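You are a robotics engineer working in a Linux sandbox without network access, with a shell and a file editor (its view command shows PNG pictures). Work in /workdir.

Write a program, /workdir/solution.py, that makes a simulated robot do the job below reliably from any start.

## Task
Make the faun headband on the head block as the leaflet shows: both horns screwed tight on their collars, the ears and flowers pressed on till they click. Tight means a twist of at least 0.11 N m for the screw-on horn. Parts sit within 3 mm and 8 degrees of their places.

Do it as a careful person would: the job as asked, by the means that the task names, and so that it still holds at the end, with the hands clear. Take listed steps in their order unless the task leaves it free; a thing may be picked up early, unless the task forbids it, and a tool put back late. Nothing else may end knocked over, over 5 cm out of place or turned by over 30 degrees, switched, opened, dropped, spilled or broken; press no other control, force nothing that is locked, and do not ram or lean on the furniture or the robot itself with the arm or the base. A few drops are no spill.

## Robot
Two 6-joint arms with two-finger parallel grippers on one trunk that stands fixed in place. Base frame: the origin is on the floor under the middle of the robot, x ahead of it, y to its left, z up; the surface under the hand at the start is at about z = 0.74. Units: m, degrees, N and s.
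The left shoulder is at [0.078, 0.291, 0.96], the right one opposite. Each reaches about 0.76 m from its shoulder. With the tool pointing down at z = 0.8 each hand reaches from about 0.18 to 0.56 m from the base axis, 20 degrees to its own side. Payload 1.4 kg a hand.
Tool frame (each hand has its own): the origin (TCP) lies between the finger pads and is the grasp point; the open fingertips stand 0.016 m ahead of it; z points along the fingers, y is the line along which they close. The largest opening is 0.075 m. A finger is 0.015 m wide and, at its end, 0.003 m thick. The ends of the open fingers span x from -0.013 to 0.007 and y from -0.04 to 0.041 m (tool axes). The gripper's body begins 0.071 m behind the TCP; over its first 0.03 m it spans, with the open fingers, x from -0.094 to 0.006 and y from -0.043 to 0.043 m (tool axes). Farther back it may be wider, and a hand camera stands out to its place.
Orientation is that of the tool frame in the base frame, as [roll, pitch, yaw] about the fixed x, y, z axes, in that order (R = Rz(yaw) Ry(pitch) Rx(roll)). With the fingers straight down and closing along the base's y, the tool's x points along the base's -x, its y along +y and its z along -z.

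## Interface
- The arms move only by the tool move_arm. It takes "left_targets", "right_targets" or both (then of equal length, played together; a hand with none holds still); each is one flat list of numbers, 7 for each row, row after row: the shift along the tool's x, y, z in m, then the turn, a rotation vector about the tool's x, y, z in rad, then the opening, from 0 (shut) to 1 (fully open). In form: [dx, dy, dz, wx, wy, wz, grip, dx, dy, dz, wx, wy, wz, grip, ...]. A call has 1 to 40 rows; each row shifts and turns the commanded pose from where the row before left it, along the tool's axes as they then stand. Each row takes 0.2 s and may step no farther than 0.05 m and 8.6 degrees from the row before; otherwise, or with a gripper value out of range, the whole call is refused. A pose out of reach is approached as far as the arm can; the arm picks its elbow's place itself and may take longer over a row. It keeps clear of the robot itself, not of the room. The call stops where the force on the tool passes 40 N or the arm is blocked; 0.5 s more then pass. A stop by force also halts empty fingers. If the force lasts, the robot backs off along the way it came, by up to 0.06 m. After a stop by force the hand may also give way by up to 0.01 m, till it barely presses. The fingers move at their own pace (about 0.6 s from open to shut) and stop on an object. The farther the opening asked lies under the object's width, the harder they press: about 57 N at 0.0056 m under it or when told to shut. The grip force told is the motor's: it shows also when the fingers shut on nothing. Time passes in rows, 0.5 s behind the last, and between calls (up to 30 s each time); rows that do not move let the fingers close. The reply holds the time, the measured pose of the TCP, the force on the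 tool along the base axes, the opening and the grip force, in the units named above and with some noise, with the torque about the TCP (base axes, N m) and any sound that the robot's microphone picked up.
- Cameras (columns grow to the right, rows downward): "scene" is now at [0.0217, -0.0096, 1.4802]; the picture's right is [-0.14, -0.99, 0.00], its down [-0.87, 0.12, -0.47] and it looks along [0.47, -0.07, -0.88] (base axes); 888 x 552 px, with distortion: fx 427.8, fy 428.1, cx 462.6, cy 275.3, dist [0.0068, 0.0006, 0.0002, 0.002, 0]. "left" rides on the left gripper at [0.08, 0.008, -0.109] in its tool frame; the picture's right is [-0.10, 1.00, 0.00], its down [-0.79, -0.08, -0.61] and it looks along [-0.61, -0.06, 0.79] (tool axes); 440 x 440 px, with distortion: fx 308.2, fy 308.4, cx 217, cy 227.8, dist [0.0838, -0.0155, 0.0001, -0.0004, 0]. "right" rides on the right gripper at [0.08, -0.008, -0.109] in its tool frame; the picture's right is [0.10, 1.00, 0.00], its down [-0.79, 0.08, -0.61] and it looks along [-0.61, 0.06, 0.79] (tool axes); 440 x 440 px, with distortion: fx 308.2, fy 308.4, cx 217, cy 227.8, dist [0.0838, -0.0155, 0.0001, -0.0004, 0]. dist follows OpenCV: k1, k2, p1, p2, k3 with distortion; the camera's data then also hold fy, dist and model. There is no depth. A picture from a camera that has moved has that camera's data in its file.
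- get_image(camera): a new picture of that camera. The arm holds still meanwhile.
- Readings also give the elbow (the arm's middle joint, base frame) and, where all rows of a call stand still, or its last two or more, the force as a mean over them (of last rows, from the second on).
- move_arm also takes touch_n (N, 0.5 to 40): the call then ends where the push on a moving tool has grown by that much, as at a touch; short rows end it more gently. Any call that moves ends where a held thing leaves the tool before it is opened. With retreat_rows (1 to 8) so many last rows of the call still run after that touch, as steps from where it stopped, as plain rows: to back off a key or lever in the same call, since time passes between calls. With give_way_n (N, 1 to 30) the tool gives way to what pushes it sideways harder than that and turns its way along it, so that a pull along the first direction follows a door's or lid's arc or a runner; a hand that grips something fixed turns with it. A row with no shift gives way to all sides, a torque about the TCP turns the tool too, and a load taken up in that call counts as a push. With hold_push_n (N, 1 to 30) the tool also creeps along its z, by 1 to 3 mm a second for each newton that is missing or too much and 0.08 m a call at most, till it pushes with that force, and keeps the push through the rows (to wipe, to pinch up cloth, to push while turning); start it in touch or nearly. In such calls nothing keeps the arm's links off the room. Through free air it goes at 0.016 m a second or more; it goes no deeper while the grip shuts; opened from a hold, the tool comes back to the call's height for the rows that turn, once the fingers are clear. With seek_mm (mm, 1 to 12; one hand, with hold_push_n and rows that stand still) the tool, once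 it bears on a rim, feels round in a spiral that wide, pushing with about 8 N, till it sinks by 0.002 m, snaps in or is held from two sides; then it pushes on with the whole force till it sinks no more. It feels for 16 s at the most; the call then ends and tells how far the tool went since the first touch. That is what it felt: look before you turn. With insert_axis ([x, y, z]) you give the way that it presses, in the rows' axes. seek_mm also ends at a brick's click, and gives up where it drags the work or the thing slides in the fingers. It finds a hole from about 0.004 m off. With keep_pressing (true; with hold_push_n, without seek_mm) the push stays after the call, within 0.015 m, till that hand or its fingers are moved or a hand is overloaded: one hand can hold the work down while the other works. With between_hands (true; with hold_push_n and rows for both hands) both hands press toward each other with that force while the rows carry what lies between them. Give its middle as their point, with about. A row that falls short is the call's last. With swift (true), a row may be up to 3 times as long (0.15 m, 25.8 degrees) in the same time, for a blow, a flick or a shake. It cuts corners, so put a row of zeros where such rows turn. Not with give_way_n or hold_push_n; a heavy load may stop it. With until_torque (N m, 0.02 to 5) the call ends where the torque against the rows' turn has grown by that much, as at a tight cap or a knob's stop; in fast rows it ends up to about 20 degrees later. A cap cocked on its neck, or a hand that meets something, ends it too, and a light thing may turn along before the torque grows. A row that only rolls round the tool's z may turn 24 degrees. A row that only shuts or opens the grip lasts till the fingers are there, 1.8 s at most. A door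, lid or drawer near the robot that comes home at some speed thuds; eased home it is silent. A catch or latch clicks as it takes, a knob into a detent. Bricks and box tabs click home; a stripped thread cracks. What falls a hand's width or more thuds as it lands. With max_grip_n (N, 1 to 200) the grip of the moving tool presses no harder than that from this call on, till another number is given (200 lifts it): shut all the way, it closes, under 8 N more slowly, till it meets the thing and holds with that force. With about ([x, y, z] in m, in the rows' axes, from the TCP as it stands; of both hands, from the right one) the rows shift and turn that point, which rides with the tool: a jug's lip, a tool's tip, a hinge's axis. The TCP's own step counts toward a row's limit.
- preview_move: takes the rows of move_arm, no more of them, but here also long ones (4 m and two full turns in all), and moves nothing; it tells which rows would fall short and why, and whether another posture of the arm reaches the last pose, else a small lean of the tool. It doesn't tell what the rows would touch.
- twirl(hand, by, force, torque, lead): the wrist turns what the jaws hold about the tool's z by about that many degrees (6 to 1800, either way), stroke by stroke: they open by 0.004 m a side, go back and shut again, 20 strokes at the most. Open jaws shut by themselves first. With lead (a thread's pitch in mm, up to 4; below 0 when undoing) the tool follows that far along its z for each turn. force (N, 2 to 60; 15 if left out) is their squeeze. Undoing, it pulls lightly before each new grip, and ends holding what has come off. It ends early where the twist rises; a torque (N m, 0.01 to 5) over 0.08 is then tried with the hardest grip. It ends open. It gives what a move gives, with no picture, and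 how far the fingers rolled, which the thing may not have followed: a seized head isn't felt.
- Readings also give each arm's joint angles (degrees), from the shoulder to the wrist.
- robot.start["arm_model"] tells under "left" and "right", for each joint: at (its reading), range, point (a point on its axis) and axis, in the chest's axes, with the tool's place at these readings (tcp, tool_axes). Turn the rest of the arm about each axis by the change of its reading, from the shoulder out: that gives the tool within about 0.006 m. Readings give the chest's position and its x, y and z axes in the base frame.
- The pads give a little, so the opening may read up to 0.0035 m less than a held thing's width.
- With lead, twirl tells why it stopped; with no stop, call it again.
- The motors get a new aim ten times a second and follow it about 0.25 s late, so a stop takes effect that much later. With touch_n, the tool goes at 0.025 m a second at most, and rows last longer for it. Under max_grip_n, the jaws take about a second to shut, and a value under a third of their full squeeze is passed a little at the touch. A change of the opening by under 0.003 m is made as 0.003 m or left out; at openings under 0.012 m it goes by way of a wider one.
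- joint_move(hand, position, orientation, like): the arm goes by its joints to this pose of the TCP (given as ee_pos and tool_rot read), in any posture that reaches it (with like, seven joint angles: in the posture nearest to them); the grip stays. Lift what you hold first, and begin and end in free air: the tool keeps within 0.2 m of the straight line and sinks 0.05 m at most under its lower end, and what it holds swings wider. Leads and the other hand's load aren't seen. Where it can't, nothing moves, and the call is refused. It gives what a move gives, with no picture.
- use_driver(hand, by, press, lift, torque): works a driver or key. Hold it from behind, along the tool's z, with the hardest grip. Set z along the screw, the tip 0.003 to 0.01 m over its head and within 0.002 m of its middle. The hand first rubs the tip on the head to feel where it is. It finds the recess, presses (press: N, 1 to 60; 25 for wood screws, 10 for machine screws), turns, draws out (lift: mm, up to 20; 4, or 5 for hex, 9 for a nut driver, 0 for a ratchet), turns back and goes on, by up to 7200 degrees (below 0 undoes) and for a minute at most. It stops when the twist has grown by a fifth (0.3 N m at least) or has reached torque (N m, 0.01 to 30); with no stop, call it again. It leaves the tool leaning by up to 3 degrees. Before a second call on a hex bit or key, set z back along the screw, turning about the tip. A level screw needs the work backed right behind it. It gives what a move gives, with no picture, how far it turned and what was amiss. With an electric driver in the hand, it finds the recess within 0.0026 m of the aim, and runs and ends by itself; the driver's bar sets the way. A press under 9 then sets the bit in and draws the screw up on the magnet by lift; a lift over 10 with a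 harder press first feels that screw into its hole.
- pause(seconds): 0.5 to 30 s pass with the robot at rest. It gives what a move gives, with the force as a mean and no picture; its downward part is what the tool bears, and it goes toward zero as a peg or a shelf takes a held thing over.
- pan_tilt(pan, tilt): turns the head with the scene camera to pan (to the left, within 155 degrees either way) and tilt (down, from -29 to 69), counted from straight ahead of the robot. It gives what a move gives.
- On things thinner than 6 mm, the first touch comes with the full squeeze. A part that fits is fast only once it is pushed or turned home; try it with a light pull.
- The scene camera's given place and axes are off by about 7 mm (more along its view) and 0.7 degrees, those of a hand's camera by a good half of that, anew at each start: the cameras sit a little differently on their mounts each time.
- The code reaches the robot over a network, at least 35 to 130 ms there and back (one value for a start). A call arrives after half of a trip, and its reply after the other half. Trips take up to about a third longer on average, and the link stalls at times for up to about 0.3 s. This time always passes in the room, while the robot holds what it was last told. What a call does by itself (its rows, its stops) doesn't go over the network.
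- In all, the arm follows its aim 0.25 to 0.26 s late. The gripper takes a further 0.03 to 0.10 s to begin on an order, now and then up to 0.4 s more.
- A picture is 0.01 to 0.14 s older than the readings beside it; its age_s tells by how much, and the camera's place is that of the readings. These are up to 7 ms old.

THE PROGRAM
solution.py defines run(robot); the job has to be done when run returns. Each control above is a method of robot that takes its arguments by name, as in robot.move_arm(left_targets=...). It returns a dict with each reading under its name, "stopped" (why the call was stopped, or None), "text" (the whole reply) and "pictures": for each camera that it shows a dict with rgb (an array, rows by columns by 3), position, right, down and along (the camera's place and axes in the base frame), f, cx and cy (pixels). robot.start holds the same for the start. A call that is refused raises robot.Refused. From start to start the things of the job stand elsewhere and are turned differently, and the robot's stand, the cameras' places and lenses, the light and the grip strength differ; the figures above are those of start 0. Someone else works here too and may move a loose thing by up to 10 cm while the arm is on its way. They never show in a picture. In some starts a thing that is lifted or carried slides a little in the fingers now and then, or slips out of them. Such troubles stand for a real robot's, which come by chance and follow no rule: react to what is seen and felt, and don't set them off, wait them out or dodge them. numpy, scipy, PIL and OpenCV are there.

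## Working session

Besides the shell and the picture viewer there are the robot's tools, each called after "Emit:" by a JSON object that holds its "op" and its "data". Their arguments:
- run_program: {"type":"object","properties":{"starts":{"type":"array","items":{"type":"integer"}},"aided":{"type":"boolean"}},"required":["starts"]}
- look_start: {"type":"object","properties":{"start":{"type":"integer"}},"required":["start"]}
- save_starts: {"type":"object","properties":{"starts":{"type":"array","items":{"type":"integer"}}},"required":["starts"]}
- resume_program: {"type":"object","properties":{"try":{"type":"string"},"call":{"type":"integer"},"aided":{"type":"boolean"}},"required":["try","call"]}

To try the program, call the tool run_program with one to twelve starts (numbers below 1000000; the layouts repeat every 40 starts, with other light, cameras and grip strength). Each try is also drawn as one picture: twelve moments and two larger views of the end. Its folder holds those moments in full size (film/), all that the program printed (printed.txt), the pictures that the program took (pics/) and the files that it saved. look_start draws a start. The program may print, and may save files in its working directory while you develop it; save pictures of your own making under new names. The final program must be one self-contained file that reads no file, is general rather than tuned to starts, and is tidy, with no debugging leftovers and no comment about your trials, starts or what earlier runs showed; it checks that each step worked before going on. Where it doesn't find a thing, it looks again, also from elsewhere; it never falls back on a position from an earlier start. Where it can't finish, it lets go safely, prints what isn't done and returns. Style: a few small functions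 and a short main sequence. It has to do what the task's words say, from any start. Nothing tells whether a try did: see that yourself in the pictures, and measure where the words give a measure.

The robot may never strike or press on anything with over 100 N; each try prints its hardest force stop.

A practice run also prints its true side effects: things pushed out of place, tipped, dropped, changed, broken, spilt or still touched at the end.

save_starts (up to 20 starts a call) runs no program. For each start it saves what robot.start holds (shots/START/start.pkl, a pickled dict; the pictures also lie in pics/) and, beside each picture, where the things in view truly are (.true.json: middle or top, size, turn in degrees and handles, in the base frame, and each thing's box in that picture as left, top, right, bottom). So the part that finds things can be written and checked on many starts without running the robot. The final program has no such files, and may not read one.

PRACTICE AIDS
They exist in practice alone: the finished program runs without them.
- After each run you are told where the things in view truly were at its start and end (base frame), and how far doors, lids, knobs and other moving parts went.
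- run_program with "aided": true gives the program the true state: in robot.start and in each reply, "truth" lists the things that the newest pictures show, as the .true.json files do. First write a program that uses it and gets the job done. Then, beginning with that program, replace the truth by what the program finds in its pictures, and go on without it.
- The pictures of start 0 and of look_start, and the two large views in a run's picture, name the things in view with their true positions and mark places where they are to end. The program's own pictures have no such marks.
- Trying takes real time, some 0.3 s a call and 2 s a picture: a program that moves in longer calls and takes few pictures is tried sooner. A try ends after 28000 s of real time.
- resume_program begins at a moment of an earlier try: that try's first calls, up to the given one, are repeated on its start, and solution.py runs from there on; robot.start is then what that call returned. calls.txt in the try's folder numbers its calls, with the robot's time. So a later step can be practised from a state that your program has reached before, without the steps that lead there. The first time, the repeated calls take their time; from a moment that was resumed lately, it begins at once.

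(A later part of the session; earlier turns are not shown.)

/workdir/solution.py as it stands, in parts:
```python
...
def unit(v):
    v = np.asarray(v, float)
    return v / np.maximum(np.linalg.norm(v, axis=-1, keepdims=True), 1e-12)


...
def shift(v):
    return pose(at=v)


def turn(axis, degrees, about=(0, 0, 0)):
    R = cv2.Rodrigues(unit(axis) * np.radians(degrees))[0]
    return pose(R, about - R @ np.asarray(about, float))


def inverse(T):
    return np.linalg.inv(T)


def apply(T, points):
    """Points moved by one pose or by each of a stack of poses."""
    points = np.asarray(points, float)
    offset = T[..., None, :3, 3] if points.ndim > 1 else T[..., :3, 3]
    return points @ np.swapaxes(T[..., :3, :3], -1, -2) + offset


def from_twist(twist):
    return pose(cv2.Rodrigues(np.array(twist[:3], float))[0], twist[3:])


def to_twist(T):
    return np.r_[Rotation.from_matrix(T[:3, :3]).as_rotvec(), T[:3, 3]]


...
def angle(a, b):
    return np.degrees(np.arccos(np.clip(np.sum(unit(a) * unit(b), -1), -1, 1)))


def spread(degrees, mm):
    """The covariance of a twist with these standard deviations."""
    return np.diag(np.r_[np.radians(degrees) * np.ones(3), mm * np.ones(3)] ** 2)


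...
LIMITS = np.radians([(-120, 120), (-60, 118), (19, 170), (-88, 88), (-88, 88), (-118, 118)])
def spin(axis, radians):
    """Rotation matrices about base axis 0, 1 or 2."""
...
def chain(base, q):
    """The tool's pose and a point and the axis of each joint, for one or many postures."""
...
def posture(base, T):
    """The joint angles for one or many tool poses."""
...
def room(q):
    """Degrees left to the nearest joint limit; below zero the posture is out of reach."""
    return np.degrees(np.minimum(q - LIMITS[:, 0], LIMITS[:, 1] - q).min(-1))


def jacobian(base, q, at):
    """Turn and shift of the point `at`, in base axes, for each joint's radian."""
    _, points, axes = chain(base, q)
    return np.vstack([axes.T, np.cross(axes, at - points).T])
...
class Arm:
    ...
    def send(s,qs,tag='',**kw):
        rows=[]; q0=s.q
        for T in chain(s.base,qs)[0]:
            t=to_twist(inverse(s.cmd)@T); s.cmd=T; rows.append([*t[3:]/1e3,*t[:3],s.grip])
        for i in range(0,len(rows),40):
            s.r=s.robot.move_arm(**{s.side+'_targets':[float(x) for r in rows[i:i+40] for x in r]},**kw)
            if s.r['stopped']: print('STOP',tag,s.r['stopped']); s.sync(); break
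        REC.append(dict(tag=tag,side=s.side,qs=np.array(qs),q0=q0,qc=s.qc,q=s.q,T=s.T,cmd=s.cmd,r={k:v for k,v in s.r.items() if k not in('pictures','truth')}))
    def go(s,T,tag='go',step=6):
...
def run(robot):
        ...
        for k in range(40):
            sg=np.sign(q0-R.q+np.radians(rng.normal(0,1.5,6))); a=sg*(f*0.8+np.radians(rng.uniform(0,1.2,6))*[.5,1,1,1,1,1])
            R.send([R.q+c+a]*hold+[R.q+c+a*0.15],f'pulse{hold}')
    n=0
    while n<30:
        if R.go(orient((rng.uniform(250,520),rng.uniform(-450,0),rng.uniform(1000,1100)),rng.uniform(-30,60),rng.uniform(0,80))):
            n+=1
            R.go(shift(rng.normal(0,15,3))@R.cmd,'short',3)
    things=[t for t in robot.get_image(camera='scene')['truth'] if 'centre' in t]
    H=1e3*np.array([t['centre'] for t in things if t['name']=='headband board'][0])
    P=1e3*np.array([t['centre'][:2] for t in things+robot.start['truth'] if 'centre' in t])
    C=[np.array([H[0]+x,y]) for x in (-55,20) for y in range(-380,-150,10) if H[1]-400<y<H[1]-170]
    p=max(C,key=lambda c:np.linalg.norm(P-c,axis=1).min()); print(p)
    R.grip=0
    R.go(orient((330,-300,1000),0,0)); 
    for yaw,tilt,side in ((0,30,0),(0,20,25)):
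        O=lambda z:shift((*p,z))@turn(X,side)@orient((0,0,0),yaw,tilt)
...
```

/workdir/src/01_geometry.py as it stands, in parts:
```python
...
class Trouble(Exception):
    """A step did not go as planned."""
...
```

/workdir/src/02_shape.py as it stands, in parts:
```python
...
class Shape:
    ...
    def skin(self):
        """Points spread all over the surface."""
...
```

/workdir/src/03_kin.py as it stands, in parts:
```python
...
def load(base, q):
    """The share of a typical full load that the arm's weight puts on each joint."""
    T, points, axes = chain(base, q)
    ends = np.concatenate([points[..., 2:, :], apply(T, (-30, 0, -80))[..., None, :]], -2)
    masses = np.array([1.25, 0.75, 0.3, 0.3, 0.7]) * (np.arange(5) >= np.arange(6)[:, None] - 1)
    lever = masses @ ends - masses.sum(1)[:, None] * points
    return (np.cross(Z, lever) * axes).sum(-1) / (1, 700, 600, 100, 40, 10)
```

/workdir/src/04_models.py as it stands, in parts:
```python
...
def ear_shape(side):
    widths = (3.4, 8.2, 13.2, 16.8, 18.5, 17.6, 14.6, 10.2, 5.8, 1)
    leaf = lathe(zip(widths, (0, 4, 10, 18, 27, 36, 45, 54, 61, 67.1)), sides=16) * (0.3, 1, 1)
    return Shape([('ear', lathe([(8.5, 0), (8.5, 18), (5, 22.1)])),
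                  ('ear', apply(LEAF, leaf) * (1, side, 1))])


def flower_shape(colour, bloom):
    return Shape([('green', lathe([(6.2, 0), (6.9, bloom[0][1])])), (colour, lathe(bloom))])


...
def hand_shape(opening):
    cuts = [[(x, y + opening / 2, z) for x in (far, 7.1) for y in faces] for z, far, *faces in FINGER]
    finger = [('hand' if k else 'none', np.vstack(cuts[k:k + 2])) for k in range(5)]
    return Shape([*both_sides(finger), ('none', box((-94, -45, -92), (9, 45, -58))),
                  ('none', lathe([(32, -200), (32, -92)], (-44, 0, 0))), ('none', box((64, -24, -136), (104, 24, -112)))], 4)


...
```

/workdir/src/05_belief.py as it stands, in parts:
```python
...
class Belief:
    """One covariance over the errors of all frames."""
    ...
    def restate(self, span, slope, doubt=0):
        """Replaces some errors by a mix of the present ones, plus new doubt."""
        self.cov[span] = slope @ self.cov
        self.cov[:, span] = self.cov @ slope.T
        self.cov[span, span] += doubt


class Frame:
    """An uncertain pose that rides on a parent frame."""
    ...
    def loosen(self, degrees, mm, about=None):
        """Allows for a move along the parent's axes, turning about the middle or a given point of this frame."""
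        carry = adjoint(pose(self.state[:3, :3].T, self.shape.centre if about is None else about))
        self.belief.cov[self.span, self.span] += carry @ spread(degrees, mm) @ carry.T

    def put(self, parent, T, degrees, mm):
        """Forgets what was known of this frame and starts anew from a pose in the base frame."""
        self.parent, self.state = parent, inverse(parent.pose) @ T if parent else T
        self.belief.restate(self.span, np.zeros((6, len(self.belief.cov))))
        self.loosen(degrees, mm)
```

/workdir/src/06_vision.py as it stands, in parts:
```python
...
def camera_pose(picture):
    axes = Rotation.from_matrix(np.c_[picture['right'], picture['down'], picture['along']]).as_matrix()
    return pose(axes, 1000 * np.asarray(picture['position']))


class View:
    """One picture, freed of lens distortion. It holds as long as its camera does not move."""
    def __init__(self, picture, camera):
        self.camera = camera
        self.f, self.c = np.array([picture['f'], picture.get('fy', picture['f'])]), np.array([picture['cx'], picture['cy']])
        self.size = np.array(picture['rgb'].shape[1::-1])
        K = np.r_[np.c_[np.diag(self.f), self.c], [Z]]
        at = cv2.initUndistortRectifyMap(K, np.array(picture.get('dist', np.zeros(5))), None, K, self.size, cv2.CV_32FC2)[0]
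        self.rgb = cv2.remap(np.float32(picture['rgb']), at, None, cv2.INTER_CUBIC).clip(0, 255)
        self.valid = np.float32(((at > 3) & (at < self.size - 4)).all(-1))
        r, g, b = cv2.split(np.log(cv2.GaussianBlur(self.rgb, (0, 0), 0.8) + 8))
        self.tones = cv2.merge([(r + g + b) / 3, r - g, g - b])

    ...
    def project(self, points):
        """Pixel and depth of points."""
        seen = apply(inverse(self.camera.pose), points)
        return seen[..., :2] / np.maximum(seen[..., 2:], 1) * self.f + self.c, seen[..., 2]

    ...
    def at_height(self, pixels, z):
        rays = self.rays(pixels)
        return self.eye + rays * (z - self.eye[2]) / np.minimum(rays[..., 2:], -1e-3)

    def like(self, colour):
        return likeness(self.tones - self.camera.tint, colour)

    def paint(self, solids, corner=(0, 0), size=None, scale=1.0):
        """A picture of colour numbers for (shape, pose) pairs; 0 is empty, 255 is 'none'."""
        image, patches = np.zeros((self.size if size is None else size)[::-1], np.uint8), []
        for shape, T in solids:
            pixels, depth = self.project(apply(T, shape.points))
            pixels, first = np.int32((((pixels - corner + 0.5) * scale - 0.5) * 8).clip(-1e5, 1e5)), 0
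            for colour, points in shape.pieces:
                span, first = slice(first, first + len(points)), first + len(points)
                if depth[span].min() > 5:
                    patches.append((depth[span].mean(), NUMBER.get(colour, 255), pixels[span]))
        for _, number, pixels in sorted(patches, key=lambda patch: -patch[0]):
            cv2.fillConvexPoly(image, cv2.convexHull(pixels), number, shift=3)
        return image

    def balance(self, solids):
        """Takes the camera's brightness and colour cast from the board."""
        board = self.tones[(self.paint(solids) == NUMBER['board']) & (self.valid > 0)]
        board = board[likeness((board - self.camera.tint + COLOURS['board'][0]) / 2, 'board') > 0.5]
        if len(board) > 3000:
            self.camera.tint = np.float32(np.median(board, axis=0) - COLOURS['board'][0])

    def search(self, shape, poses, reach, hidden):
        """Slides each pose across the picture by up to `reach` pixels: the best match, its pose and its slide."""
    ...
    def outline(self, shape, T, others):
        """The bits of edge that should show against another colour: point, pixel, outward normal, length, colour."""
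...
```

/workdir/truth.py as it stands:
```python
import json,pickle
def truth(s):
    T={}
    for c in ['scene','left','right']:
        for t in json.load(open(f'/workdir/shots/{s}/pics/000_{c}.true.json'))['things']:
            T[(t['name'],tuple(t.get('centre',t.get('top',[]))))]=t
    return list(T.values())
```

```bash
cd /workdir && cat > src/07_arm.py <<'E'


# ---------------------------------------------------------------- one arm

FULL_OPENING = 75.0
STIFFNESS = 1000 * np.array([68, 68, 68, 9, 9, 9.0])
# How far a joint lags its command: friction, friction under load, sag under load, constant.
LAG = np.radians([(0.42, 0.33, 0.3, 0.52, 0.55, 0.62), (0, 0.62, 0.62, 0.3, 0.3, 0), [0] * 6, [0] * 6]).T
# How far a joint may be off its reading: constant, two waves, flex under load, two kinds of play, local rest.
SKEW = np.radians(np.outer([2.2, 1.5, 1.5, 0.6, 0.2, 0.1, 0.13], np.ones(6)))
JOINT_SETS = np.array(list(itertools.product((0, 1), repeat=6)))


class Arm(Frame):
    """An arm as a frame at its tool. Joint angles are true ones; only `read` and `aim` are the motors'."""

    def __init__(self, robot, belief, side):
        self.robot, self.name, self.sign = robot, side, 1 if side == 'left' else -1
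        joints = robot.start['arm_model'][side]['point']
        self.base = 1000 * (np.r_[joints[0][:2], joints[1][2]] + robot.start['chest position'])
        super().__init__(belief, None, np.zeros(SKEW.shape), np.diag(SKEW.ravel() ** 2))
        self.other, self.heading, self.grip, self.heard = None, np.zeros(6), 1.0, ''
        self.lag_weight, self.lag_sum = np.tile(np.eye(4), (6, 1, 1)), LAG.copy()
        self.read = self.angles(robot.start)
        self.take_readings(robot.start)
        self.aim = chain(self.base, self.read)[0]
        self.camera = Camera(belief, self, inverse(self.aim) @ camera_pose(robot.start['pictures'][side]), spread(0.3, 3), side)

    def angles(self, reply):
        """The joint readings, refined by the finer reading of the tool's position."""
        flip = -self.sign
        q = np.radians(np.delete(reply[self.name + '_joint angles'], 2) - (0, 0, 0, 0, 90, 0)) * (flip, 1, 1, 1, flip, flip)
        at = chain(self.base, q)[0][:3, 3]
        J = jacobian(self.base, q, at)[3:]
        return q + J.T @ np.linalg.solve(J @ J.T + 150 ** 2 * np.eye(3), 1000 * np.array(reply[self.name + '_ee_pos']) - at)

    def take_readings(self, reply):
        before, self.read = self.read, self.angles(reply)
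        travel = np.degrees(self.read - before)
        self.heading = np.clip(self.heading + travel * 8, -1, 1)
        self.opening = 1000 * max(reply[self.name + '_width'], 0)
        self.shape = hand_shape(round(self.opening * 4) / 4)
        kept = np.ones(SKEW.shape)
        kept[-1] = np.exp(-np.linalg.norm(travel) / 25)
        self.state = self.state * kept
        slope = np.eye(kept.size, len(self.belief.cov), self.span.start) * kept.reshape(-1, 1)
        self.belief.restate(self.span, slope, np.diag((SKEW ** 2 * (1 - kept ** 2)).ravel()))
        self.terms = self.skew_terms(self.read, self.heading)
        self.correct(self.state, np.zeros(SKEW.size))

    def skew_terms(self, read, heading):
        loads, away = load(self.base, read), read - np.radians([0, 35, 90, 30, 0, 0])
        borne = np.tanh(loads / 0.1)
        return np.array([np.ones(6), np.sin(away), np.cos(away) - 1, loads, borne, heading * (1 - abs(borne)), np.ones(6)])

    def correct(self, state, step):
        self.state = state + step.reshape(SKEW.shape)
        self.q = self.read + (self.state * self.terms).sum(0)
        self.tool, self.joints, _ = chain(self.base, self.q)

    @property
    def pose(self):
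        return self.tool

    def slope(self):
        J = np.kron(np.eye(2), self.tool[:3, :3].T) @ jacobian(self.base, self.q, self.tool[:3, 3])
        slope = np.zeros((6, len(self.belief.cov)))
        slope[:, self.span] = (J[:, None] * self.terms).reshape(6, -1)
        return slope

    def links(self):
        across = spin(2, self.q[0])[:, 1]
        return [(shape, pose(np.c_[np.cross(across, unit(b - a)), across, unit(b - a)], a))
                for shape, a, b in zip(LINKS, self.joints[1:], self.joints[2:])]

    def lag_terms(self, read, heading):
        loads = load(self.base, read)
        return np.array([heading, heading * abs(loads), loads, np.ones(6)]).T

    def command(self, q, heading=np.zeros(6), effort=0):
        """The aim that takes joints which move in these directions to q, and has them exert these torques there."""
        read = q
        for _ in range(3):
            read = q - (self.state * self.skew_terms(read, np.where(heading, heading, self.heading))).sum(0)
        lag = np.linalg.solve(self.lag_weight, self.lag_sum[..., None])[..., 0]
        return read + (lag * self.lag_terms(read, heading)).sum(1) + effort / STIFFNESS

    def effort(self, at, force=(0, 0, 0), torque=(0, 0, 0)):
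        return jacobian(self.base, self.q, at).T @ np.r_[torque, force]

    def call(self, control, **arguments):
        reply = control(**arguments)
        self.heard += ' '.join(line for line in reply['text'].lower().splitlines() if 'sound' in line)
        for arm in (self, self.other):
            arm.take_readings(reply)
        return reply

    def take_aim(self):
        """Makes the commanded pose known again, by commanding the present one."""
        self.aim = chain(self.base, self.read)[0]
        self.call(self.robot.joint_move, hand=self.name, position=(self.aim[:3, 3] / 1000).tolist(),
                  orientation=Rotation.from_matrix(self.aim[:3, :3]).as_euler('xyz', degrees=True).tolist())

    def send(self, aims, **options):
        rows = []
        for aim in aims:
            last = posture(self.base, self.aim)
            jump = to_twist(inverse(self.aim) @ chain(self.base, aim)[0])
            count = int(max(np.linalg.norm(jump[:3]) / 0.14, np.linalg.norm(jump[3:]) / 45)) + 1
            for T in chain(self.base, np.linspace(last, aim, count + 1)[1:])[0]:
                step, self.aim = to_twist(inverse(self.aim) @ T), T
                rows.append([*step[3:] / 1000, *step[:3], self.grip])
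        for k in range(0, len(rows), 40):
            reply = self.call(self.robot.move_arm, **{self.name + '_targets': np.ravel(rows[k:k + 40]).tolist()}, **options)
            if reply['stopped']:
                self.take_aim()
                raise Trouble(f"the {self.name} arm was stopped: {reply['stopped']}")

    def follow(self, path, pace=1.0, efforts=None):
        """Moves through these postures with soft start and stop, leading each joint by its friction."""
        path = np.vstack([self.q, path])
        tools = chain(self.base, path)[0]
        jumps = [to_twist(inverse(a) @ b) for a, b in zip(tools, tools[1:])]
        done = np.cumsum([0] + [max(np.linalg.norm(j[:3]) / 0.12, np.linalg.norm(j[3:]) / 35, 1e-6) / pace for j in jumps])
        speed = np.convolve(np.ones(int(done[-1]) + 1), np.ones(3))
        marks = np.r_[0, np.cumsum(speed)] * done[-1] / speed.sum()
        steps = np.array([np.interp(marks, done, joint) for joint in path.T]).T
        headings = np.tanh(np.degrees(np.diff(steps, axis=0)) / 0.03)
        aims = [self.command(q, heading, efforts(q) if efforts else 0) for q, heading in zip(steps[1:], headings)]
        self.send([*aims, aims[-1], self.command(path[-1])])
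        moved = (abs(headings[-1]) > 0.95) & (np.degrees(abs(path[-1] - path[0])) > 1.5) & (efforts is None)
        terms = self.lag_terms(self.read, headings[-1]) * moved[:, None]
        self.lag_weight += terms[:, :, None] * terms[:, None]
        self.lag_sum += terms * np.clip(aims[-1] - self.read, -0.035, 0.035)[:, None]

    def line(self, target, pace=0.3):
        """Moves the tool straight to a pose."""
        way = to_twist(inverse(self.pose) @ target)
        path = posture(self.base, np.array([self.pose @ from_twist(way * share) for share in np.linspace(0.2, 1, 5)]))
        if not self.reaches(path, 0.5).all():
            raise Trouble(f'the {self.name} arm cannot reach that far')
        self.follow(path, pace)

    def reaches(self, q, margin=4.0):
        return room(q - self.state[0] - self.state[1] * np.sin(q - np.radians([0, 35, 90, 30, 0, 0]))) > margin

    def settle(self, target, point=(0, 0, 0), mm=(0.6, 0.6, 1.2), degrees=1.2, tries=10):
        """Nudges as few joints as possible against their friction till a point of the tool is in its place."""
        scale, extra = 1 / np.sqrt(np.diag(spread(degrees, mm))), np.zeros((3, 6))
        for _ in range(tries):
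            at = apply(self.pose, point)
            miss = scale * np.r_[to_twist(target @ inverse(self.pose))[:3], apply(target, point) - at]
            if abs(miss).max() < 1:
                return True
            J = scale[:, None] * jacobian(self.base, self.q, at) * JOINT_SETS[:, None]
            moves = np.linalg.solve(J.mT @ J + 300 * np.eye(6), J.mT @ miss[:, None])
            left = (((J @ moves)[..., 0] - miss) ** 2).sum(1) + (J ** 2).sum((1, 2)) * np.radians(0.1) ** 2
            move, before = moves[1:][left[1:].argmin(), :, 0], self.q
            heading = np.sign(move).astype(int)
            push = self.command(before + move, heading) + heading * extra[heading, range(6)]
            self.send([push] * 3 + [self.command(before + move)])
            short = (move - (self.q - before)) * heading
            extra[heading, range(6)] += np.where(short > 0.7 * abs(move), np.radians(0.2), 0.3 * short)
        return False

    def push(self, at, force=(0, 0, 0), torque=(0, 0, 0), rows=5):
        """Builds up a force and a torque at a point through the joints' springs, holds them and lets go again."""
        effort, q = self.effort(at, force, torque), self.q
        self.send([self.command(q, effort=effort * share) for share in [*np.linspace(0, 1, rows + 1)[1:], 1]])
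        q = np.linspace(q, self.q - 0.12 * effort / STIFFNESS, 4)
        self.send([self.command(q[k], effort=effort * (3 - k) / 3) for k in (1, 2, 3)])

    def fingers(self, opening, force=40):
        self.grip = float(np.clip(opening / FULL_OPENING, 0, 1))
        self.call(self.robot.move_arm, **{self.name + '_targets': [0.0] * 6 + [self.grip]}, max_grip_n=force)
E
cat >> src/05_belief.py <<'E'


class Camera(Frame):
    def __init__(self, belief, parent, state, doubt, name):
        super().__init__(belief, parent, state, doubt)
        self.name, self.tint = name, np.zeros(3, np.float32)
E
cat > src/08_parts.py <<'E'


# ---------------------------------------------------------------- the parts and how they may be held

PAD = np.array([0.5, 0, 7.0])
NEVER = np.inf
Grasps = namedtuple('Grasps', 'tools widths risks fitting')


def pinches(at, closings, width, risk=0.0, fitting=0.0):
    """Tool poses in a part's frame that pinch it at a point, coming from all sides, with the cost of using them."""
    found = []
    for y in unit(closings):
        z = unit(np.cross(y, np.cross(y, Z if abs(y[2]) < 0.99 else X)))
        for degrees in range(0, 360, 15):
            T = pose(np.c_[np.cross(y, z), y, z], at) @ turn(Y, degrees) @ shift(-PAD)
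            found.append((T, width, risk, fitting))
    return found


def all_round(step):
    return spin(2, np.radians(range(0, 360, step)))[..., 0]


class Kind:
    """What parts of one sort share. `downs` are the directions that may face the table, the usual ones first."""

    def __init__(self, shape, colour, downs, grasps, turns=False, squeeze=30):
        self.shape, self.colour, self.downs, self.turns, self.squeeze = shape, colour, unit(downs), turns, squeeze
        grasps, tree = Grasps(*map(np.array, zip(*grasps))), cKDTree(shape.skin)
        balls = apply(grasps.tools, hand_balls(grasps.widths + 3))
        free = (tree.query(balls, distance_upper_bound=50)[0] - HAND_BALLS[:, 3]).min(1) > -1
        self.grasps = Grasps(*(column[free] for column in grasps))

    def lying(self, down, at, step=15):
        """Poses in which the part rests with its middle over a point of a surface."""
        T = pose(Rotation.align_vectors([-Z], [down])[0].as_matrix()) @ shift(-self.shape.centre)
        T = shift(-Z * apply(T, self.shape.points)[:, 2].min()) @ T
        yaws = [0] if self.turns and abs(down[2]) > 0.99 else range(0, 360, step)
        return [shift(at) @ turn(Z, yaw) @ T for yaw in yaws]


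def tilted(*degrees):
    return [(np.sin(a), 0, -np.cos(a)) for a in np.radians(degrees)]


def band_kind():
    grasps = [g for at in (STUD, STUD * MIRROR) for g in pinches(at + 10 * Z, all_round(20), 6)]
    return Kind(BAND, 'brown', tilted(0, 90, -68), grasps, squeeze=57)


def horn_kind():
    return Kind(HORN, 'root', all_round(45) + 0.18 * Z, pinches(14 * Z, all_round(15), 32))


def ear_kind(side):
    middle, across = apply(LEAF, 25 * Z) * (1, side, 1), LEAF[:3, 1] * (1, side, 1)
    grasps = (pinches(11 * Z, [X, -X], 17) + pinches(11 * Z, [Z, -Z], 22, 1, NEVER)
              + pinches(middle, [X, -X], 11, 1, 4) + pinches(middle, [across, -across], 37, 0, 4))
    return Kind(ear_shape(side), 'ear', [-X, X], grasps)


def flower_kind(colour, bloom):
    grasps = pinches(19 * Z, all_round(15), 27) + pinches(4 * Z, all_round(30), 13, 1, NEVER)
    return Kind(flower_shape(colour, bloom), colour, tilted(0, 63, 90, 137, 180), grasps, turns=True)


class Part(Frame):
    """A part, and its seat in the frame of what it is fitted to. `stem` is the height of the pin that it goes on."""

    def __init__(self, belief, name, kind, seat, stem):
        super().__init__(belief, None, np.eye(4), spread(0, 0), kind.shape)
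        self.name, self.kind, self.seat, self.stem = name, kind, shift(seat), stem
        self.found = self.fitted = False


def leaflet(belief):
    """The parts in the order of the leaflet."""
    collar, horn = Kind(COLLAR, 'moss', tilted(0, 180), pinches(7.5 * Z, all_round(15), 40), turns=True), horn_kind()
    pink, daisy = flower_kind('pink', ROSE), flower_kind('white', DAISY)
    steps = [('headband', band_kind(), REST * Z, 30)]
    for name, kinds, seat, stem in [('collar', [collar] * 2, STUD, 18.8), ('horn', [horn] * 2, STUD + COLLAR_THICK * Z, 9.4),
                                    ('ear', [ear_kind(1), ear_kind(-1)], EAR_PEG, 11),
                                    ('pink rose', [pink] * 2, VINE[2], 8.2), ('daisy', [daisy] * 2, VINE[1], 8.2)]:
        steps += [('left ' + name, kinds[0], seat, stem), ('right ' + name, kinds[1], seat * MIRROR, stem)]
    steps += [('sunflower', flower_kind('yellow', DAISY), CROWN, 8.2), ('red rose', flower_kind('red', ROSE), VINE[0], 8.2)]
    return [Part(belief, *step) for step in steps]
E
cat > src/09_space.py <<'E'


# ---------------------------------------------------------------- keeping clear

def finger_balls():
    """Balls that fill the finger on the tool's +y side: centre, radius and the side that it opens to."""
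    for z, pitch in ((11, 4), (7, 4), (3, 5), (-2, 5), (-8, 6), (-15, 8), (-24, 10), (-35, 14), (-49, 18), (-65, 20)):
        far, inner, outer = (np.interp(z, FINGER[:, 0], column) for column in FINGER.T[1:])
        half = (outer - inner) / 2
        for x in np.linspace(far + half * 0.6, 7 - half * 0.6, int((7 - far - half) / pitch) + 2):
            yield x, inner + half, z, half * 1.2 + 0.2, 1


HAND_BALLS = np.array([*finger_balls(), *(np.array([*finger_balls()]) * (1, -1, 1, 1, -1)),
                       *[(x, y, -77, 24, 0) for x in (-78, -44, -8) for y in (-32, 0, 32)],
                       (-44, 0, -110, 42, 0), (-44, 0, -145, 46, 0), (-44, 0, -180, 48, 0),
                       (20, 0, -120, 22, 0), (50, 0, -120, 22, 0), (88, 0, -122, 34, 0)])


def hand_balls(opening):
    return HAND_BALLS[:, :3] + np.multiply.outer(opening, HAND_BALLS[:, 4:] * Y / 2)


def downward(yaw, tilt, roll=0):
    """The tool pointing down, tilted forward, turned about the vertical, and rolled about the fingers."""
    return turn(Z, yaw) @ turn(Y, 180 - tilt) @ turn(Z, roll)


class Space:
    """Tells how far an arm and what it carries stay from the table, the things on it and what stands around it."""

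    def __init__(self, board, solids):
        self.to_board = inverse(board)
        self.tree = cKDTree(np.vstack([apply(T, (STAND if shape is BOARD else shape).skin) for shape, T in solids]))

    def gap(self, centres, radii, enough):
        x, y, z = np.moveaxis(apply(self.to_board, centres), -1, 0)
        off_board = np.maximum(abs(x) - BOARD_HALF[0], abs(y) - BOARD_HALF[1])
        table = np.minimum(z + BOARD_THICK, np.hypot(z.clip(0), off_board.clip(0)))
        leaflet_ = np.maximum.reduce([190 + 0.4 * z - x, abs(y) - 270, z - 280])
        neighbours = np.maximum.reduce([np.hypot((490 + y).clip(0), (40 - x).clip(0)), z - 125])
        trunk = np.linalg.norm(centres[..., :2], axis=-1) - 70
        gaps = (np.minimum.reduce([table, leaflet_, neighbours, trunk]) - radii).min(-1).clip(None, enough)
        open_ = gaps > -3
        for low, high in ((-9, 5), (5, 25), (25, 60)):
            some = (radii > low) & (radii <= high)
            if some.any() and open_.any():
                far = self.tree.query(centres[open_][:, some], distance_upper_bound=radii[some].max() + enough)[0]
                gaps[open_] = np.minimum(gaps[open_], (far - radii[some]).min(-1))
                open_ = gaps > -3
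        return gaps

    def clearance(self, arm, q, opening, carried=np.zeros((0, 3)), enough=8.0):
        """For each posture the least gap, as far as it is under `enough`."""
        tools, joints, _ = chain(arm.base, q)
        limbs = [joints[:, k] + (joints[:, k + 1] - joints[:, k]) * share for k, share in
                 ((1, 0.5), (1, 0.75), (2, 0), (2, 0.25), (2, 0.5), (2, 0.75), (3, 0), (3, 0.6))]
        centres = np.concatenate([apply(tools, hand_balls(opening)), np.stack(limbs, 1), apply(tools, carried)], 1)
        return self.gap(centres, np.r_[HAND_BALLS[:, 3], [50] * len(limbs), [0] * len(carried)], enough)

    def route(self, arm, goal, carried):
        """Postures that lead to the goal: straight if that is clear, else over points drawn higher and higher up."""
        dice, ends = np.random.default_rng(0), np.array([arm.q, goal])
        slack = self.clearance(arm, ends, arm.opening, carried, 25)
        for boldness in np.linspace(0, 1, 120) ** 0.7:
            middle = ends + (ends[::-1] - ends) * dice.uniform(0, 0.4, (2, 1)) * dice.integers(2)
            middle += np.radians(boldness * dice.normal((0, -28, 0, 0, 0, 0), (12, 10, 18, 18, 12, 12), (2, 6)))
            corners = np.vstack([ends[0], middle.clip(LIMITS[:, 0] + 0.12, LIMITS[:, 1] - 0.12), ends[1]])
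            path = np.vstack([np.linspace(a, b, int(np.degrees(abs(b - a)) @ (4, 4, 3, 2, 2, 1) / 12) + 2)[1:]
                              for a, b in zip(corners, corners[1:])])
            tips = apply(chain(arm.base, np.vstack([ends, path]))[0], HAND_BALLS[[0, -1, -4], :3])
            from_ends = np.linalg.norm(tips[2:, None] - tips[:2], axis=-1).min(-1)
            wanted = np.minimum((slack - 1.5 + 0.15 * from_ends).min(1), 22)
            if (self.clearance(arm, path, arm.opening, carried, 25) >= wanted).all():
                return path
        raise Trouble(f'the {self.name} arm finds no clear way')
E
cat > src/10_bench.py <<'E'


# ---------------------------------------------------------------- looking and getting about

GAZES = np.array([downward(yaw, tilt, roll) for yaw in range(-120, 121, 15) for tilt in range(-30, 61, 15)
                  for roll in (-35, 0, 35)])


class Bench:
    """Both arms, the cameras and all that is known of the things in front of them."""

    def __init__(self, robot):
        self.robot, self.belief = robot, Belief()
        self.arms = [Arm(robot, self.belief, side) for side in ('left', 'right')]
        self.arms[0].other, self.arms[1].other = self.arms[::-1]
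        self.scene = Camera(self.belief, None, np.eye(4), spread(0.6, 7), 'scene')
        self.board = Frame(self.belief, None, shift((430, 0, 749)), spread(0, 0), BOARD)
        self.parts = leaflet(self.belief)
        self.band = self.parts[0]

    def solids(self, *without):
        things = [self.board, *self.arms, *(part for part in self.parts if part.found)]
        links = [link for arm in self.arms if arm not in without for link in arm.links()]
        return [(thing.shape, thing.pose) for thing in things if thing not in without] + links

    def space(self, *without):
        return Space(self.board.pose, self.solids(*without))

    def held(self, arm):
        return next((part for part in self.parts if part.parent is arm), None)

    def ground(self, at):
        """The point of the board or the table under a point."""
        x, y, _ = apply(inverse(self.board.pose), at)
        return apply(self.board.pose, (x, y, 0 if (np.abs((x, y)) < BOARD_HALF).all() else -BOARD_THICK))

    def go(self, arm, target):
        """Takes the tool to a pose by a clear way, with the other arm parked if it is in the way."""
        part = self.held(arm)
        carried = apply(part.state, part.shape.skin[::len(part.shape.skin) // 150 + 1]) if part else np.zeros((0, 3))
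        goal = posture(arm.base, target)
        crowded = Space(self.board.pose @ shift(-500 * Z), [(arm.other.shape, arm.other.pose), *arm.other.links()])
        if not self.held(arm.other) and crowded.clearance(arm, np.linspace(arm.q, goal, 8)[1:], arm.opening, carried, 15).min() < 15:
            self.park(arm.other)
        arm.follow(self.space(arm, part).route(arm, goal, carried), 0.7 if part else 1.0)

    def park(self, arm):
        goal = np.radians([55 * arm.sign, 0, 90, 75, 0, 0])
        if abs(goal - arm.q).max() > 0.1:
            arm.follow(self.space(arm).route(arm, goal, np.zeros((0, 3))))

    def picture(self, camera):
        return self.robot.get_image(camera=camera.name)['pictures'][camera.name]

    def look(self, camera):
        """Takes a picture and fits all that it shows. The view's `shares` tell how well each thing was met."""
        view = View(self.picture(camera), camera)
        view.balance(self.solids())
        near = [part for part in self.parts if part.found and (camera is self.scene or np.linalg.norm(part.centre - view.eye) < 400)]
        view.shares = {}
        for thing in [self.board, *sorted(near, key=lambda part: not part.fitted)]:
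            if thing.parent is self.board and not thing.fitted:
                thing.loosen(1, 0.3)
            view.shares[thing] = view.fit(thing, self.solids(thing))
        return view

    def viewpoint(self, arm, target, known=(), distance=(190, 240, 300), subject=None):
        """The cheapest tool pose with a free sight of a point, from another side than the `known` eyes."""
        tools = np.concatenate([shift(target) @ GAZES @ shift(-apply(arm.camera.state, (0, -0.2 * far, far))) for far in distance])
        q = posture(arm.base, tools)
        tools, q = tools[arm.reaches(q, 8)], q[arm.reaches(q, 8)]
        rays = apply(tools, arm.camera.state[:3, 3]) - target
        cost = np.linalg.norm(rays, axis=1) / 40 + np.linalg.norm(q - arm.q, axis=1)
        for eye in known:
            cost += 10 * (unit(rays) @ unit(eye - target)) ** 4
        space, solids = self.space(arm), self.solids(arm, subject)
        for k in np.argsort(cost):
            eye, sight = target + rays[k], np.r_[np.eye(3), -np.eye(3)] * 6 - rays[k]
            if space.clearance(arm, q[k:k + 1], FULL_OPENING, enough=25)[0] >= 25:
                first = np.min([shape.hit(apply(inverse(T), eye), sight @ T[:3, :3])[0] for shape, T in solids], axis=0)
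                if (first > 0.93).sum() >= 5:
                    return cost[k], tools[k]
        return NEVER, None

    def peer(self, target, known=(), arms=None, **options):
        """Looks at a point with the hand that suits best."""
        choices = [(*self.viewpoint(arm, target, known, **options), arm) for arm in arms or self.arms if not self.held(arm)]
        cost, tool, arm = min(choices, key=lambda choice: choice[0])
        if cost == NEVER:
            raise Trouble('no hand has a free sight')
        arm.grip = 1.0
        self.go(arm, tool)
        return self.look(arm.camera)

    def blobs(self, view, colour, allowed, size, count):
        """The pixels around which a colour is densest."""
        density = cv2.GaussianBlur(np.float32(view.like(colour) * allowed), (0, 0), size / 3)
        for _ in range(count):
            _, peak, _, pixel = cv2.minMaxLoc(density)
            if peak > 0.03:
                cv2.circle(density, pixel, int(1.5 * size), 0, -1)
                yield np.array(pixel, float)

    def spot(self, view, part, near=None, radius=170):
        """Searches a picture for a loose part, anywhere on the table or near a point."""
        grid = view.at_height(np.dstack(np.meshgrid(*map(np.arange, view.size))), self.board.pose[2, 3] + 15)
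        allowed = (abs(apply(inverse(self.board.pose), grid)[..., :2]) < BOARD_HALF + 110).all(-1)
        if near is not None:
            allowed &= np.linalg.norm((grid - near)[..., :2], axis=-1) < radius
        painted = view.paint(self.solids(part))
        taken = (painted > 0) & (painted != NUMBER['board'])
        hidden = taken & (painted != NUMBER['peg']) & (part is not self.band)
        zoom = view.f[0] / np.linalg.norm(view.eye - (self.board.centre if near is None else near))
        finds = []
        for pixel in self.blobs(view, part.kind.colour, allowed & ~taken, min(part.shape.radius, 35) * zoom, 5):
            at = self.ground(view.at_height(pixel, self.board.pose[2, 3] + (70 if part is self.band else 12)))
            for rank, down in enumerate(part.kind.downs):
                score, T, slide = view.search(part.shape, part.kind.lying(down, at), (0.7 * part.shape.radius + 5) * zoom, hidden)
                centre = apply(T, part.shape.centre)
                moved = view.at_height(view.project(centre)[0] + slide, centre[2])
                finds.append((score - 0.04 * (rank > 0 and part.shape is not HORN), shift(moved - centre) @ T))
        for score, T in sorted(finds, key=lambda find: -find[0])[:3]:
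            if score > 0.2:
                part.put(self.board, T, (5, 5, 8) if part is self.band else 10, 2.5)
                if (view.fit(part, self.solids(part)) or 0) >= 0.4:
                    part.found = True
                    return True
        part.found = False
        return False

    def find_board(self):
        """Finds the head block, and with it the board, in the head camera's picture."""
        for tilt in (56, 48, 64):
            self.robot.pan_tilt(pan=0, tilt=tilt)
            picture = self.picture(self.scene)
            self.scene.state = camera_pose(picture)
            view, height = View(picture, self.scene), self.board.pose[2, 3]
            grid = view.at_height(np.dstack(np.meshgrid(*map(np.arange, view.size))), height + 90)
            ahead = (abs(grid[..., :2] - (450, 0)) < 300).all(-1)
            starts = [view.at_height(pixel, height + 90) - 90 * Z for pixel in self.blobs(view, 'head', ahead, 50, 4)]
            for _, T, slide in sorted((view.search(STAND, [shift(at)], 50, ~ahead & ahead) for at in starts), key=lambda find: -find[0]):
                centre = apply(T, STAND.centre)
                moved = view.at_height(view.project(centre)[0] + slide, centre[2])
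                self.board.put(None, shift(moved - centre) @ T, (0.1, 0.1, 1.5), (8, 8, 2))
                view.balance(self.solids())
                if (view.fit(self.board, self.solids(self.board)) or 0) >= 0.4:
                    return view
        raise Trouble('the head block is not in sight')

    def find_parts(self, view):
        for colour in ('moss', 'red', 'pink', 'white', 'brown', 'root', 'yellow', 'ear'):
            for part in self.parts:
                if part.kind.colour == colour and not part.found:
                    self.spot(view, part)

    def calibrate(self, arm):
        """Learns where the camera sits on the hand, then how far the joints are off, from views of the board."""
        for opening in (15, FULL_OPENING):
            arm.fingers(opening)
            View(self.picture(arm.camera), arm.camera).fit(arm, [])
        eyes = []
        for x, y, distance in ((0, 0, 400), (0, 60, 360), (0, 0, 300), (-60, 300, 300), (60, 220, 300), (0, 40, 260), (0, 0, 260)):
            target = apply(self.board.pose, (x, y * arm.sign, 170 if y < 100 else 30))
            eyes.append(self.peer(target, eyes[-2:], [arm], distance=[distance]).eye)
        self.park(arm)

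    def survey(self):
        for arm in self.arms:
            arm.take_aim()
            arm.follow([np.r_[arm.q[0], np.radians([0, 90, 75]), arm.q[4:]]])
            self.park(arm)
        self.find_parts(self.find_board())
        for arm in self.arms:
            self.calibrate(arm)
E
cat > devtail.py <<'E'


# ================================================================ development only
import pickle as _pk, time as _time, os as _os, traceback as _tb, zlib as _zl
np.set_printoptions(precision=2, suppress=True, linewidth=200)
class DEV: t=0; calls=0; pics=0; log=None; rec=None; bench=None; t0=_time.time(); truth=None; out='.'
def say(*a):
    if DEV.log is None: DEV.log=open(DEV.out+'/log.txt','w')
    print(f'[{DEV.t:6.1f} c{DEV.calls}]',*[round(float(x),2) if isinstance(x,(float,np.floating)) else x for x in a],file=DEV.log,flush=True)
def nm(x): return getattr(x,'name','board')
class Spy:
    def __init__(s,robot): s.r=robot; s.start=robot.start; s.Refused=robot.Refused; DEV.rec=open('rec.pkl','wb'); _pk.dump(robot.start,DEV.rec)
    def __getattr__(s,name):
        def f(**kw):
            DEV.calls+=1
            try: r=getattr(s.r,name)(**kw)
            except s.Refused as e: say('REFUSED',name,e); _pk.dump((name,kw,str(e)),DEV.rec); raise
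            DEV.t=r.get('t',DEV.t); _pk.dump((name,kw,r),DEV.rec); DEV.rec.flush()
            if name=='get_image': DEV.pics+=1; DEV.truth=r.get('truth')
            else:
                odd=[l for l in r['text'].splitlines() if not l.startswith(('t:','left_','right_','chest','head pan','right joints allow'))]
                if odd or r['stopped']: say('  TEXT',name,r['stopped'],odd)
            return r
        return f
def overlay(b,v,sc=2):
    im=cv2.resize((255*(v.rgb[:,:,::-1]/255)**0.75).astype(np.uint8),None,fx=sc,fy=sc,interpolation=cv2.INTER_CUBIC)
    for t in [b.board,*b.arms,*[p for p in b.parts if p.found]]:
        _,uv,n,ln,_=v.outline(t.shape,t.pose,b.solids(t)); sh=getattr(v,'shares',{}).get(t,1)
        for p,nn,l in zip(uv,n,ln):
            d=nn[::-1]*[1,-1]*min(l,4)/4
            cv2.line(im,tuple(((p-d+.5)*sc*16-8).astype(int)),tuple(((p+d+.5)*sc*16-8).astype(int)),(255,255,0) if sh is None or sh>=.4 else (0,0,255),1,cv2.LINE_AA,4)
    return np.ascontiguousarray(im if v.camera is b.scene else im[::-1,::-1])
def snap(b,v,tag=''):
    cv2.imwrite(f'{DEV.out}/o{DEV.pics:03d}{tag}.jpg',overlay(b,v),[1,85])
def wrap(cls,name,after=None,before=None):
    old=getattr(cls,name)
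    def new(s,*a,**k):
        m=before(s,*a,**k) if before else None
        r=old(s,*a,**k)
        if after: after(s,r,m,*a,**k)
        return r
    setattr(cls,name,new)
def tw(T): t=to_twist(T); return np.r_[np.degrees(t[:3]),t[3:]].round(1)
def _look(s,v,m,cam,*a,**k):
    say(f' pic{DEV.pics}',cam.name,'fix',tw(inverse(m)@inverse(s.board.pose)@(cam.parent or cam).pose),' '.join(f'{nm(t).replace("left ","L").replace("right ","R")}:{x:.2f}' for t,x in v.shares.items() if x is not None)); snap(s,v)
wrap(Bench,'look',_look,lambda s,cam,*a,**k:inverse(s.board.pose)@(cam.parent or cam).pose)
wrap(Bench,'spot',lambda s,r,m,v,p,*a,**k:(say(' spot',p.name,r,p.centre.round(),'tilt',angle(p.pose[:3,2],Z).round()),v.camera is s.scene or snap(s,v,'s')))
wrap(Bench,'find_parts',lambda s,r,m,v:snap(s,v,'f'))
def _settle(s,r,m,T,point=(0,0,0),*a,**k): say('  settle',s.name,r,DEV.calls-m,apply(T,point)-apply(s.pose,point),tw(T@inverse(s.pose))[:3])
wrap(Arm,'settle',_settle,lambda *a,**k:DEV.calls)
def save(b,tag):
    fr=b.belief.frames; skip=('belief','robot','shape','kind','other','camera','span')
    _pk.dump((b.belief.cov,[{k:(fr.index(v) if k=='parent' and v else v) for k,v in f.__dict__.items() if k not in skip} for f in fr]),open(f'{DEV.out}/ck{DEV.calls}.pkl','wb')); say('CHECKPOINT',tag)
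def restore(b,path):
    b.belief.cov,ds=_pk.load(open(path,'rb')); fr=b.belief.frames
    for f,d in zip(fr,ds):
        f.__dict__.update(d); f.parent=None if d['parent'] is None else fr[d['parent']]
    for a in b.arms: a.shape=hand_shape(round(a.opening*4)/4)
E
cat > t1.py <<'E'
def run(robot):
    b=Bench(Spy(robot))
    try:
        b.survey()
        for a in b.arms: say(a.name,np.degrees(a.state),tw(a.camera.state),a.camera.tint)
        for p in b.parts:
            if p.found:
                eyes=[]
                for k in range(2):
                    try: eyes.append(b.peer(p.centre,eyes,subject=p,**({'distance':[300]} if p is b.band else {})).eye)
                    except Trouble as e: say('TROUBLE',p.name,e)
        say('board',tw(b.board.pose))
        for p in b.parts: say('END',p.name,p.found,p.centre.round(1),angle(p.pose[:3,2],Z).round())
        save(b,'end')
    except Exception: say(_tb.format_exc()); print(_tb.format_exc())
    print('real',_time.time()-DEV.t0,'cpu',_time.process_time())
E
cat > mk.sh <<'E'
cd /workdir; cat src/*.py devtail.py $1 > solution.py
E
cat > off1.py <<'E'
import glob,pickle,sys,time
t0=time.time()
exec(''.join(open(f).read() for f in sorted(glob.glob('src/*.py')))+open('devtail.py').read())
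from truth import truth
DEV.out='v'
class Fake:
    def __init__(s,n): s.start=pickle.load(open(f'shots/{n}/start.pkl','rb'))
    def pan_tilt(s,**k): pass
    def get_image(s,camera): return s.start
print('load',time.time()-t0,len(HAND_BALLS))
for n in map(int,sys.argv[1:]):
    t0=time.time(); b=Bench(Fake(n)); print('init',time.time()-t0,[len(p.kind.grasps.tools) for p in b.parts]); DEV.pics=n
    v=b.find_board(); print(time.time()-t0,tw(b.board.pose),b.scene.tint); b.find_parts(v); print(time.time()-t0)
E
python3 off1.py 0 && cat v/log.txt
```

```text
load 0.49505186080932617 119
init 1.1512959003448486 [348, 576, 576, 506, 506, 140, 140, 685, 685, 720, 720, 720, 685]
1.5179016590118408 [ -0.    0.   -0.2 492.4 -23.8 749.1] [ 0.03 -0.01 -0.04]
8.609545707702637
[   0.0 c0]  spot left collar True [ 597. -186.  753.] tilt 2.0
[   0.0 c0]  spot right collar True [ 597. -186.  753.] tilt 2.0
[   0.0 c0]  spot red rose True [ 470. -344.  761.] tilt 2.0
[   0.0 c0]  spot left pink rose True [464. 161. 762.] tilt 2.0
[   0.0 c0]  spot right pink rose True [ 385. -191.  762.] tilt 1.0
[   0.0 c0]  spot left daisy False [ 376. -461.  751.] tilt 63.0
[   0.0 c0]  spot right daisy False [ 376. -461.  751.] tilt 63.0
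[   0.0 c0]  spot headband False [231. 423. 806.] tilt 0.0
[   0.0 c0]  spot left horn True [ 718. -144.  755.] tilt 103.0
[   0.0 c0]  spot right horn True [333. 257. 762.] tilt 100.0
[   0.0 c0]  spot sunflower True [467. 296. 761.] tilt 2.0
[   0.0 c0]  spot left ear True [724.  84. 748.] tilt 91.0
[   0.0 c0]  spot right ear True [ 539. -237.  757.] tilt 91.0
```

View /workdir/v/o000f.jpg

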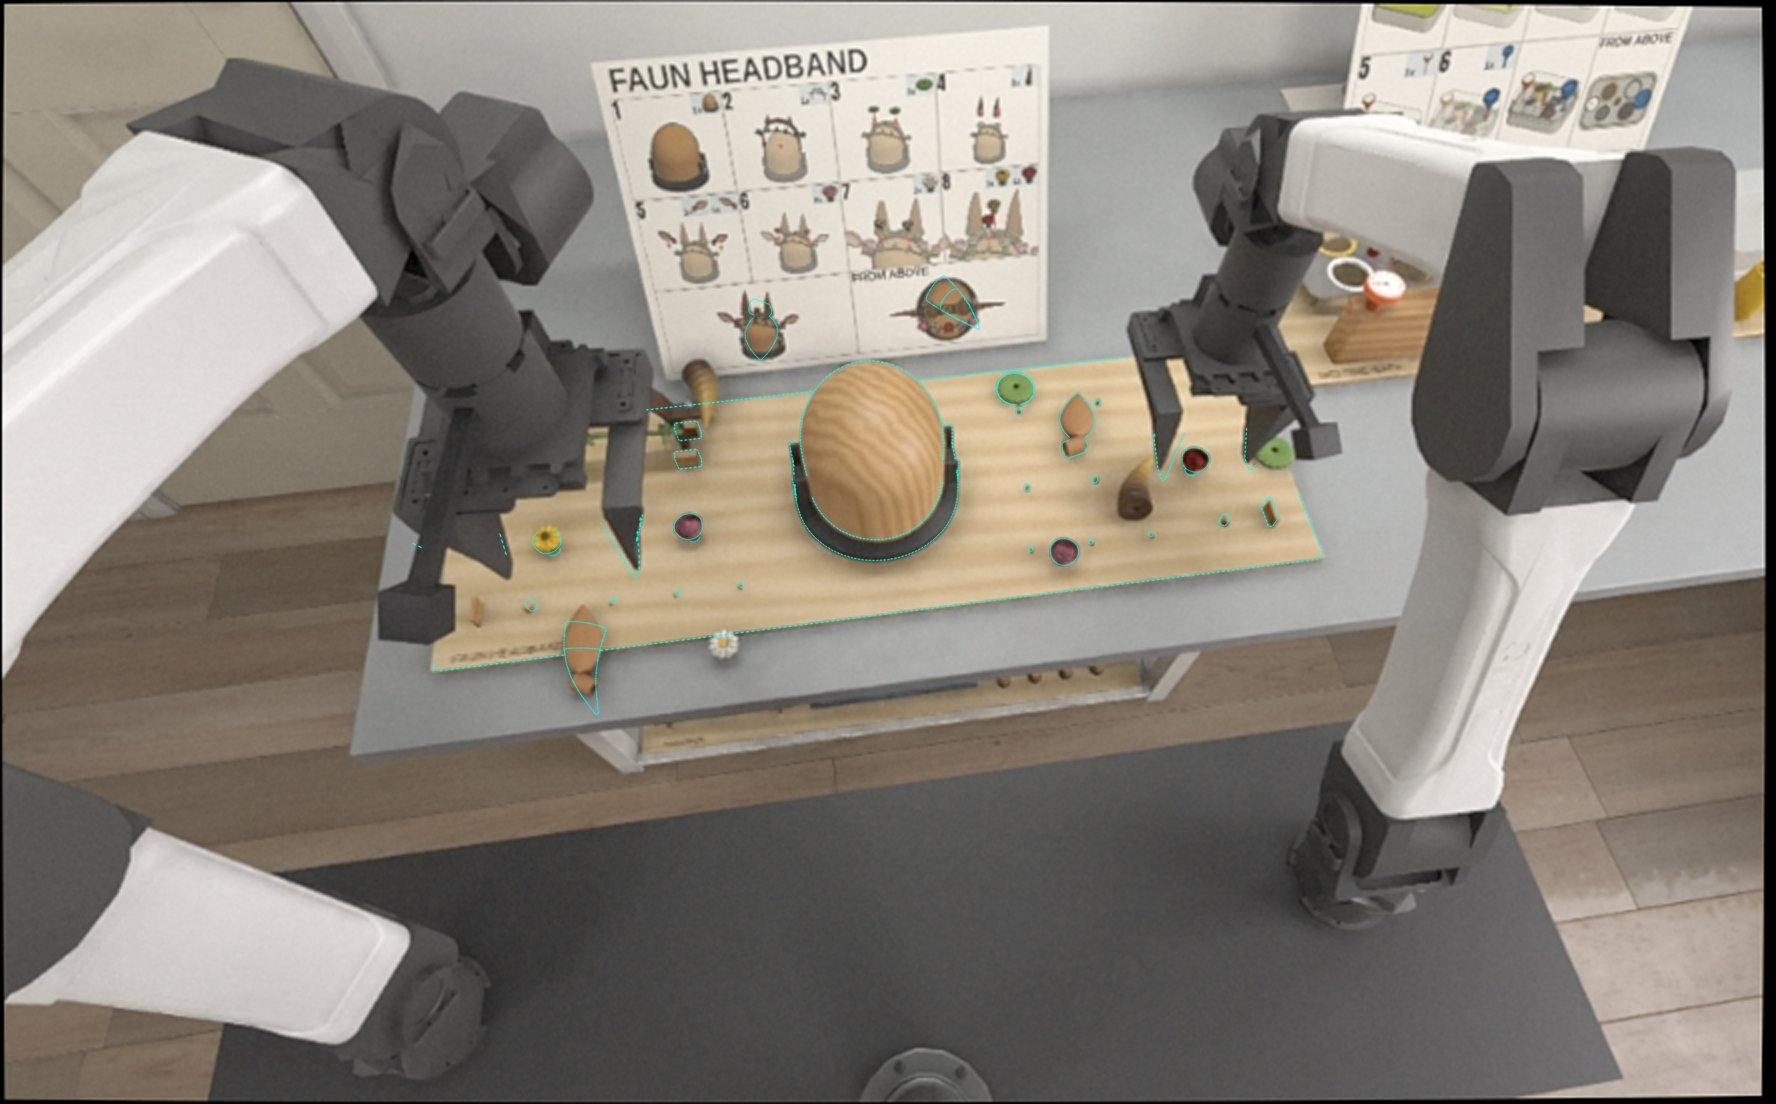

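```bash
cd /workdir && python3 - <<'E'
import re
def sub(f,a,b,n=1):
    s=open(f).read(); assert a in s,(f,a); open(f,'w').write(s.replace(a,b) if n==0 else s.replace(a,b,n))
open('ed.py','w').write('''import glob
def sub(f,a,b):
    f=glob.glob('/workdir/src/%s*'%f)[0] if f[:2].isdigit() else '/workdir/'+f
    s=open(f).read(); assert s.count(a)==1,(f,s.count(a),a); open(f,'w').write(s.replace(a,b))
def between(f,a,b,new):
    f=glob.glob('/workdir/src/%s*'%f)[0] if f[:2].isdigit() else '/workdir/'+f
    s=open(f).read(); assert s.count(a)==1,(f,s.count(a),a); i=s.index(a); j=s.index(b,i+1) if b else len(s); open(f,'w').write(s[:i]+new+s[j:])
''')
from ed import *
sub('06',"patches.append((depth[span].mean(), ","patches.append((depth[span].mean() + 1000 * (colour == 'board'), ")
sub('06',"cv2.INTER_CUBIC).clip(0, 255)","cv2.INTER_CUBIC, borderMode=cv2.BORDER_REPLICATE).clip(0, 255)")
sub('10',"allowed = (abs(apply(inverse(self.board.pose), grid)[..., :2]) < BOARD_HALF + 110).all(-1)","x, y, _ = np.moveaxis(apply(inverse(self.board.pose), grid), -1, 0)\n        allowed = (abs(y) < 530) & (x > -250) & (x < np.where(abs(y) < 250, 180, 250) + 70 * (part is self.band))")
E
cat >> devtail.py <<'E'
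NAMES={'headband':'vine headband','collar':'moss collar','horn':'screw-on horn','left ear':'left faun ear','right ear':'right faun ear','pink rose':'pink rose','daisy':'white daisy','sunflower':'yellow sunflower','red rose':'red rose'}
def tname(p): return [v for k,v in NAMES.items() if p.name.endswith(k)][0]
def seeded(b,v,things):
    things=[t for t in things if 'centre' in t]
    h=[t for t in things if t['name'] in('head block','headband board')]
    M=b.board.pose@shift(-1e3*np.r_[h[0]['centre'][:2],.749]) if h else np.eye(4)
    for p in b.parts:
        c=[t for t in things if t['name']==tname(p)]
        if c: things=[t for t in things if t['centre']!=c[0]['centre']]; b.spot(v,p,apply(M,1e3*np.array(c[0]['centre'])),120 if p is b.band else 30)
E
cat > t1.py <<'E'
def _fp(s,v): seeded(s,v,DEV.truth+s.robot.start['truth']); snap(s,v,'f')
Bench.find_parts=_fp
def run(robot):
    b=Bench(Spy(robot))
    try:
        b.survey()
        for a in b.arms: say(a.name,np.degrees(a.state),tw(a.camera.state),a.camera.tint)
        for p in b.parts:
            if p.found:
                eyes=[]
                for k in range(2):
                    try: eyes.append(b.peer(p.centre,eyes,subject=p,**({'distance':[300]} if p is b.band else {})).eye)
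                    except Trouble as e: say('TROUBLE',p.name,e)
        for a in b.arms: say(a.name,np.degrees(a.state),tw(a.camera.state),a.camera.tint)
        say('board',tw(b.board.pose))
        for p in b.parts: say('END',p.name,p.found,p.centre.round(1),angle(p.pose[:3,2],Z).round())
        save(b,'end')
    except Exception: say(_tb.format_exc()); print(_tb.format_exc())
    print('real',_time.time()-DEV.t0,'cpu',_time.process_time())
E
sh mk.sh t1.py; python3 -c "import solution"
```

```text
(no output)
```

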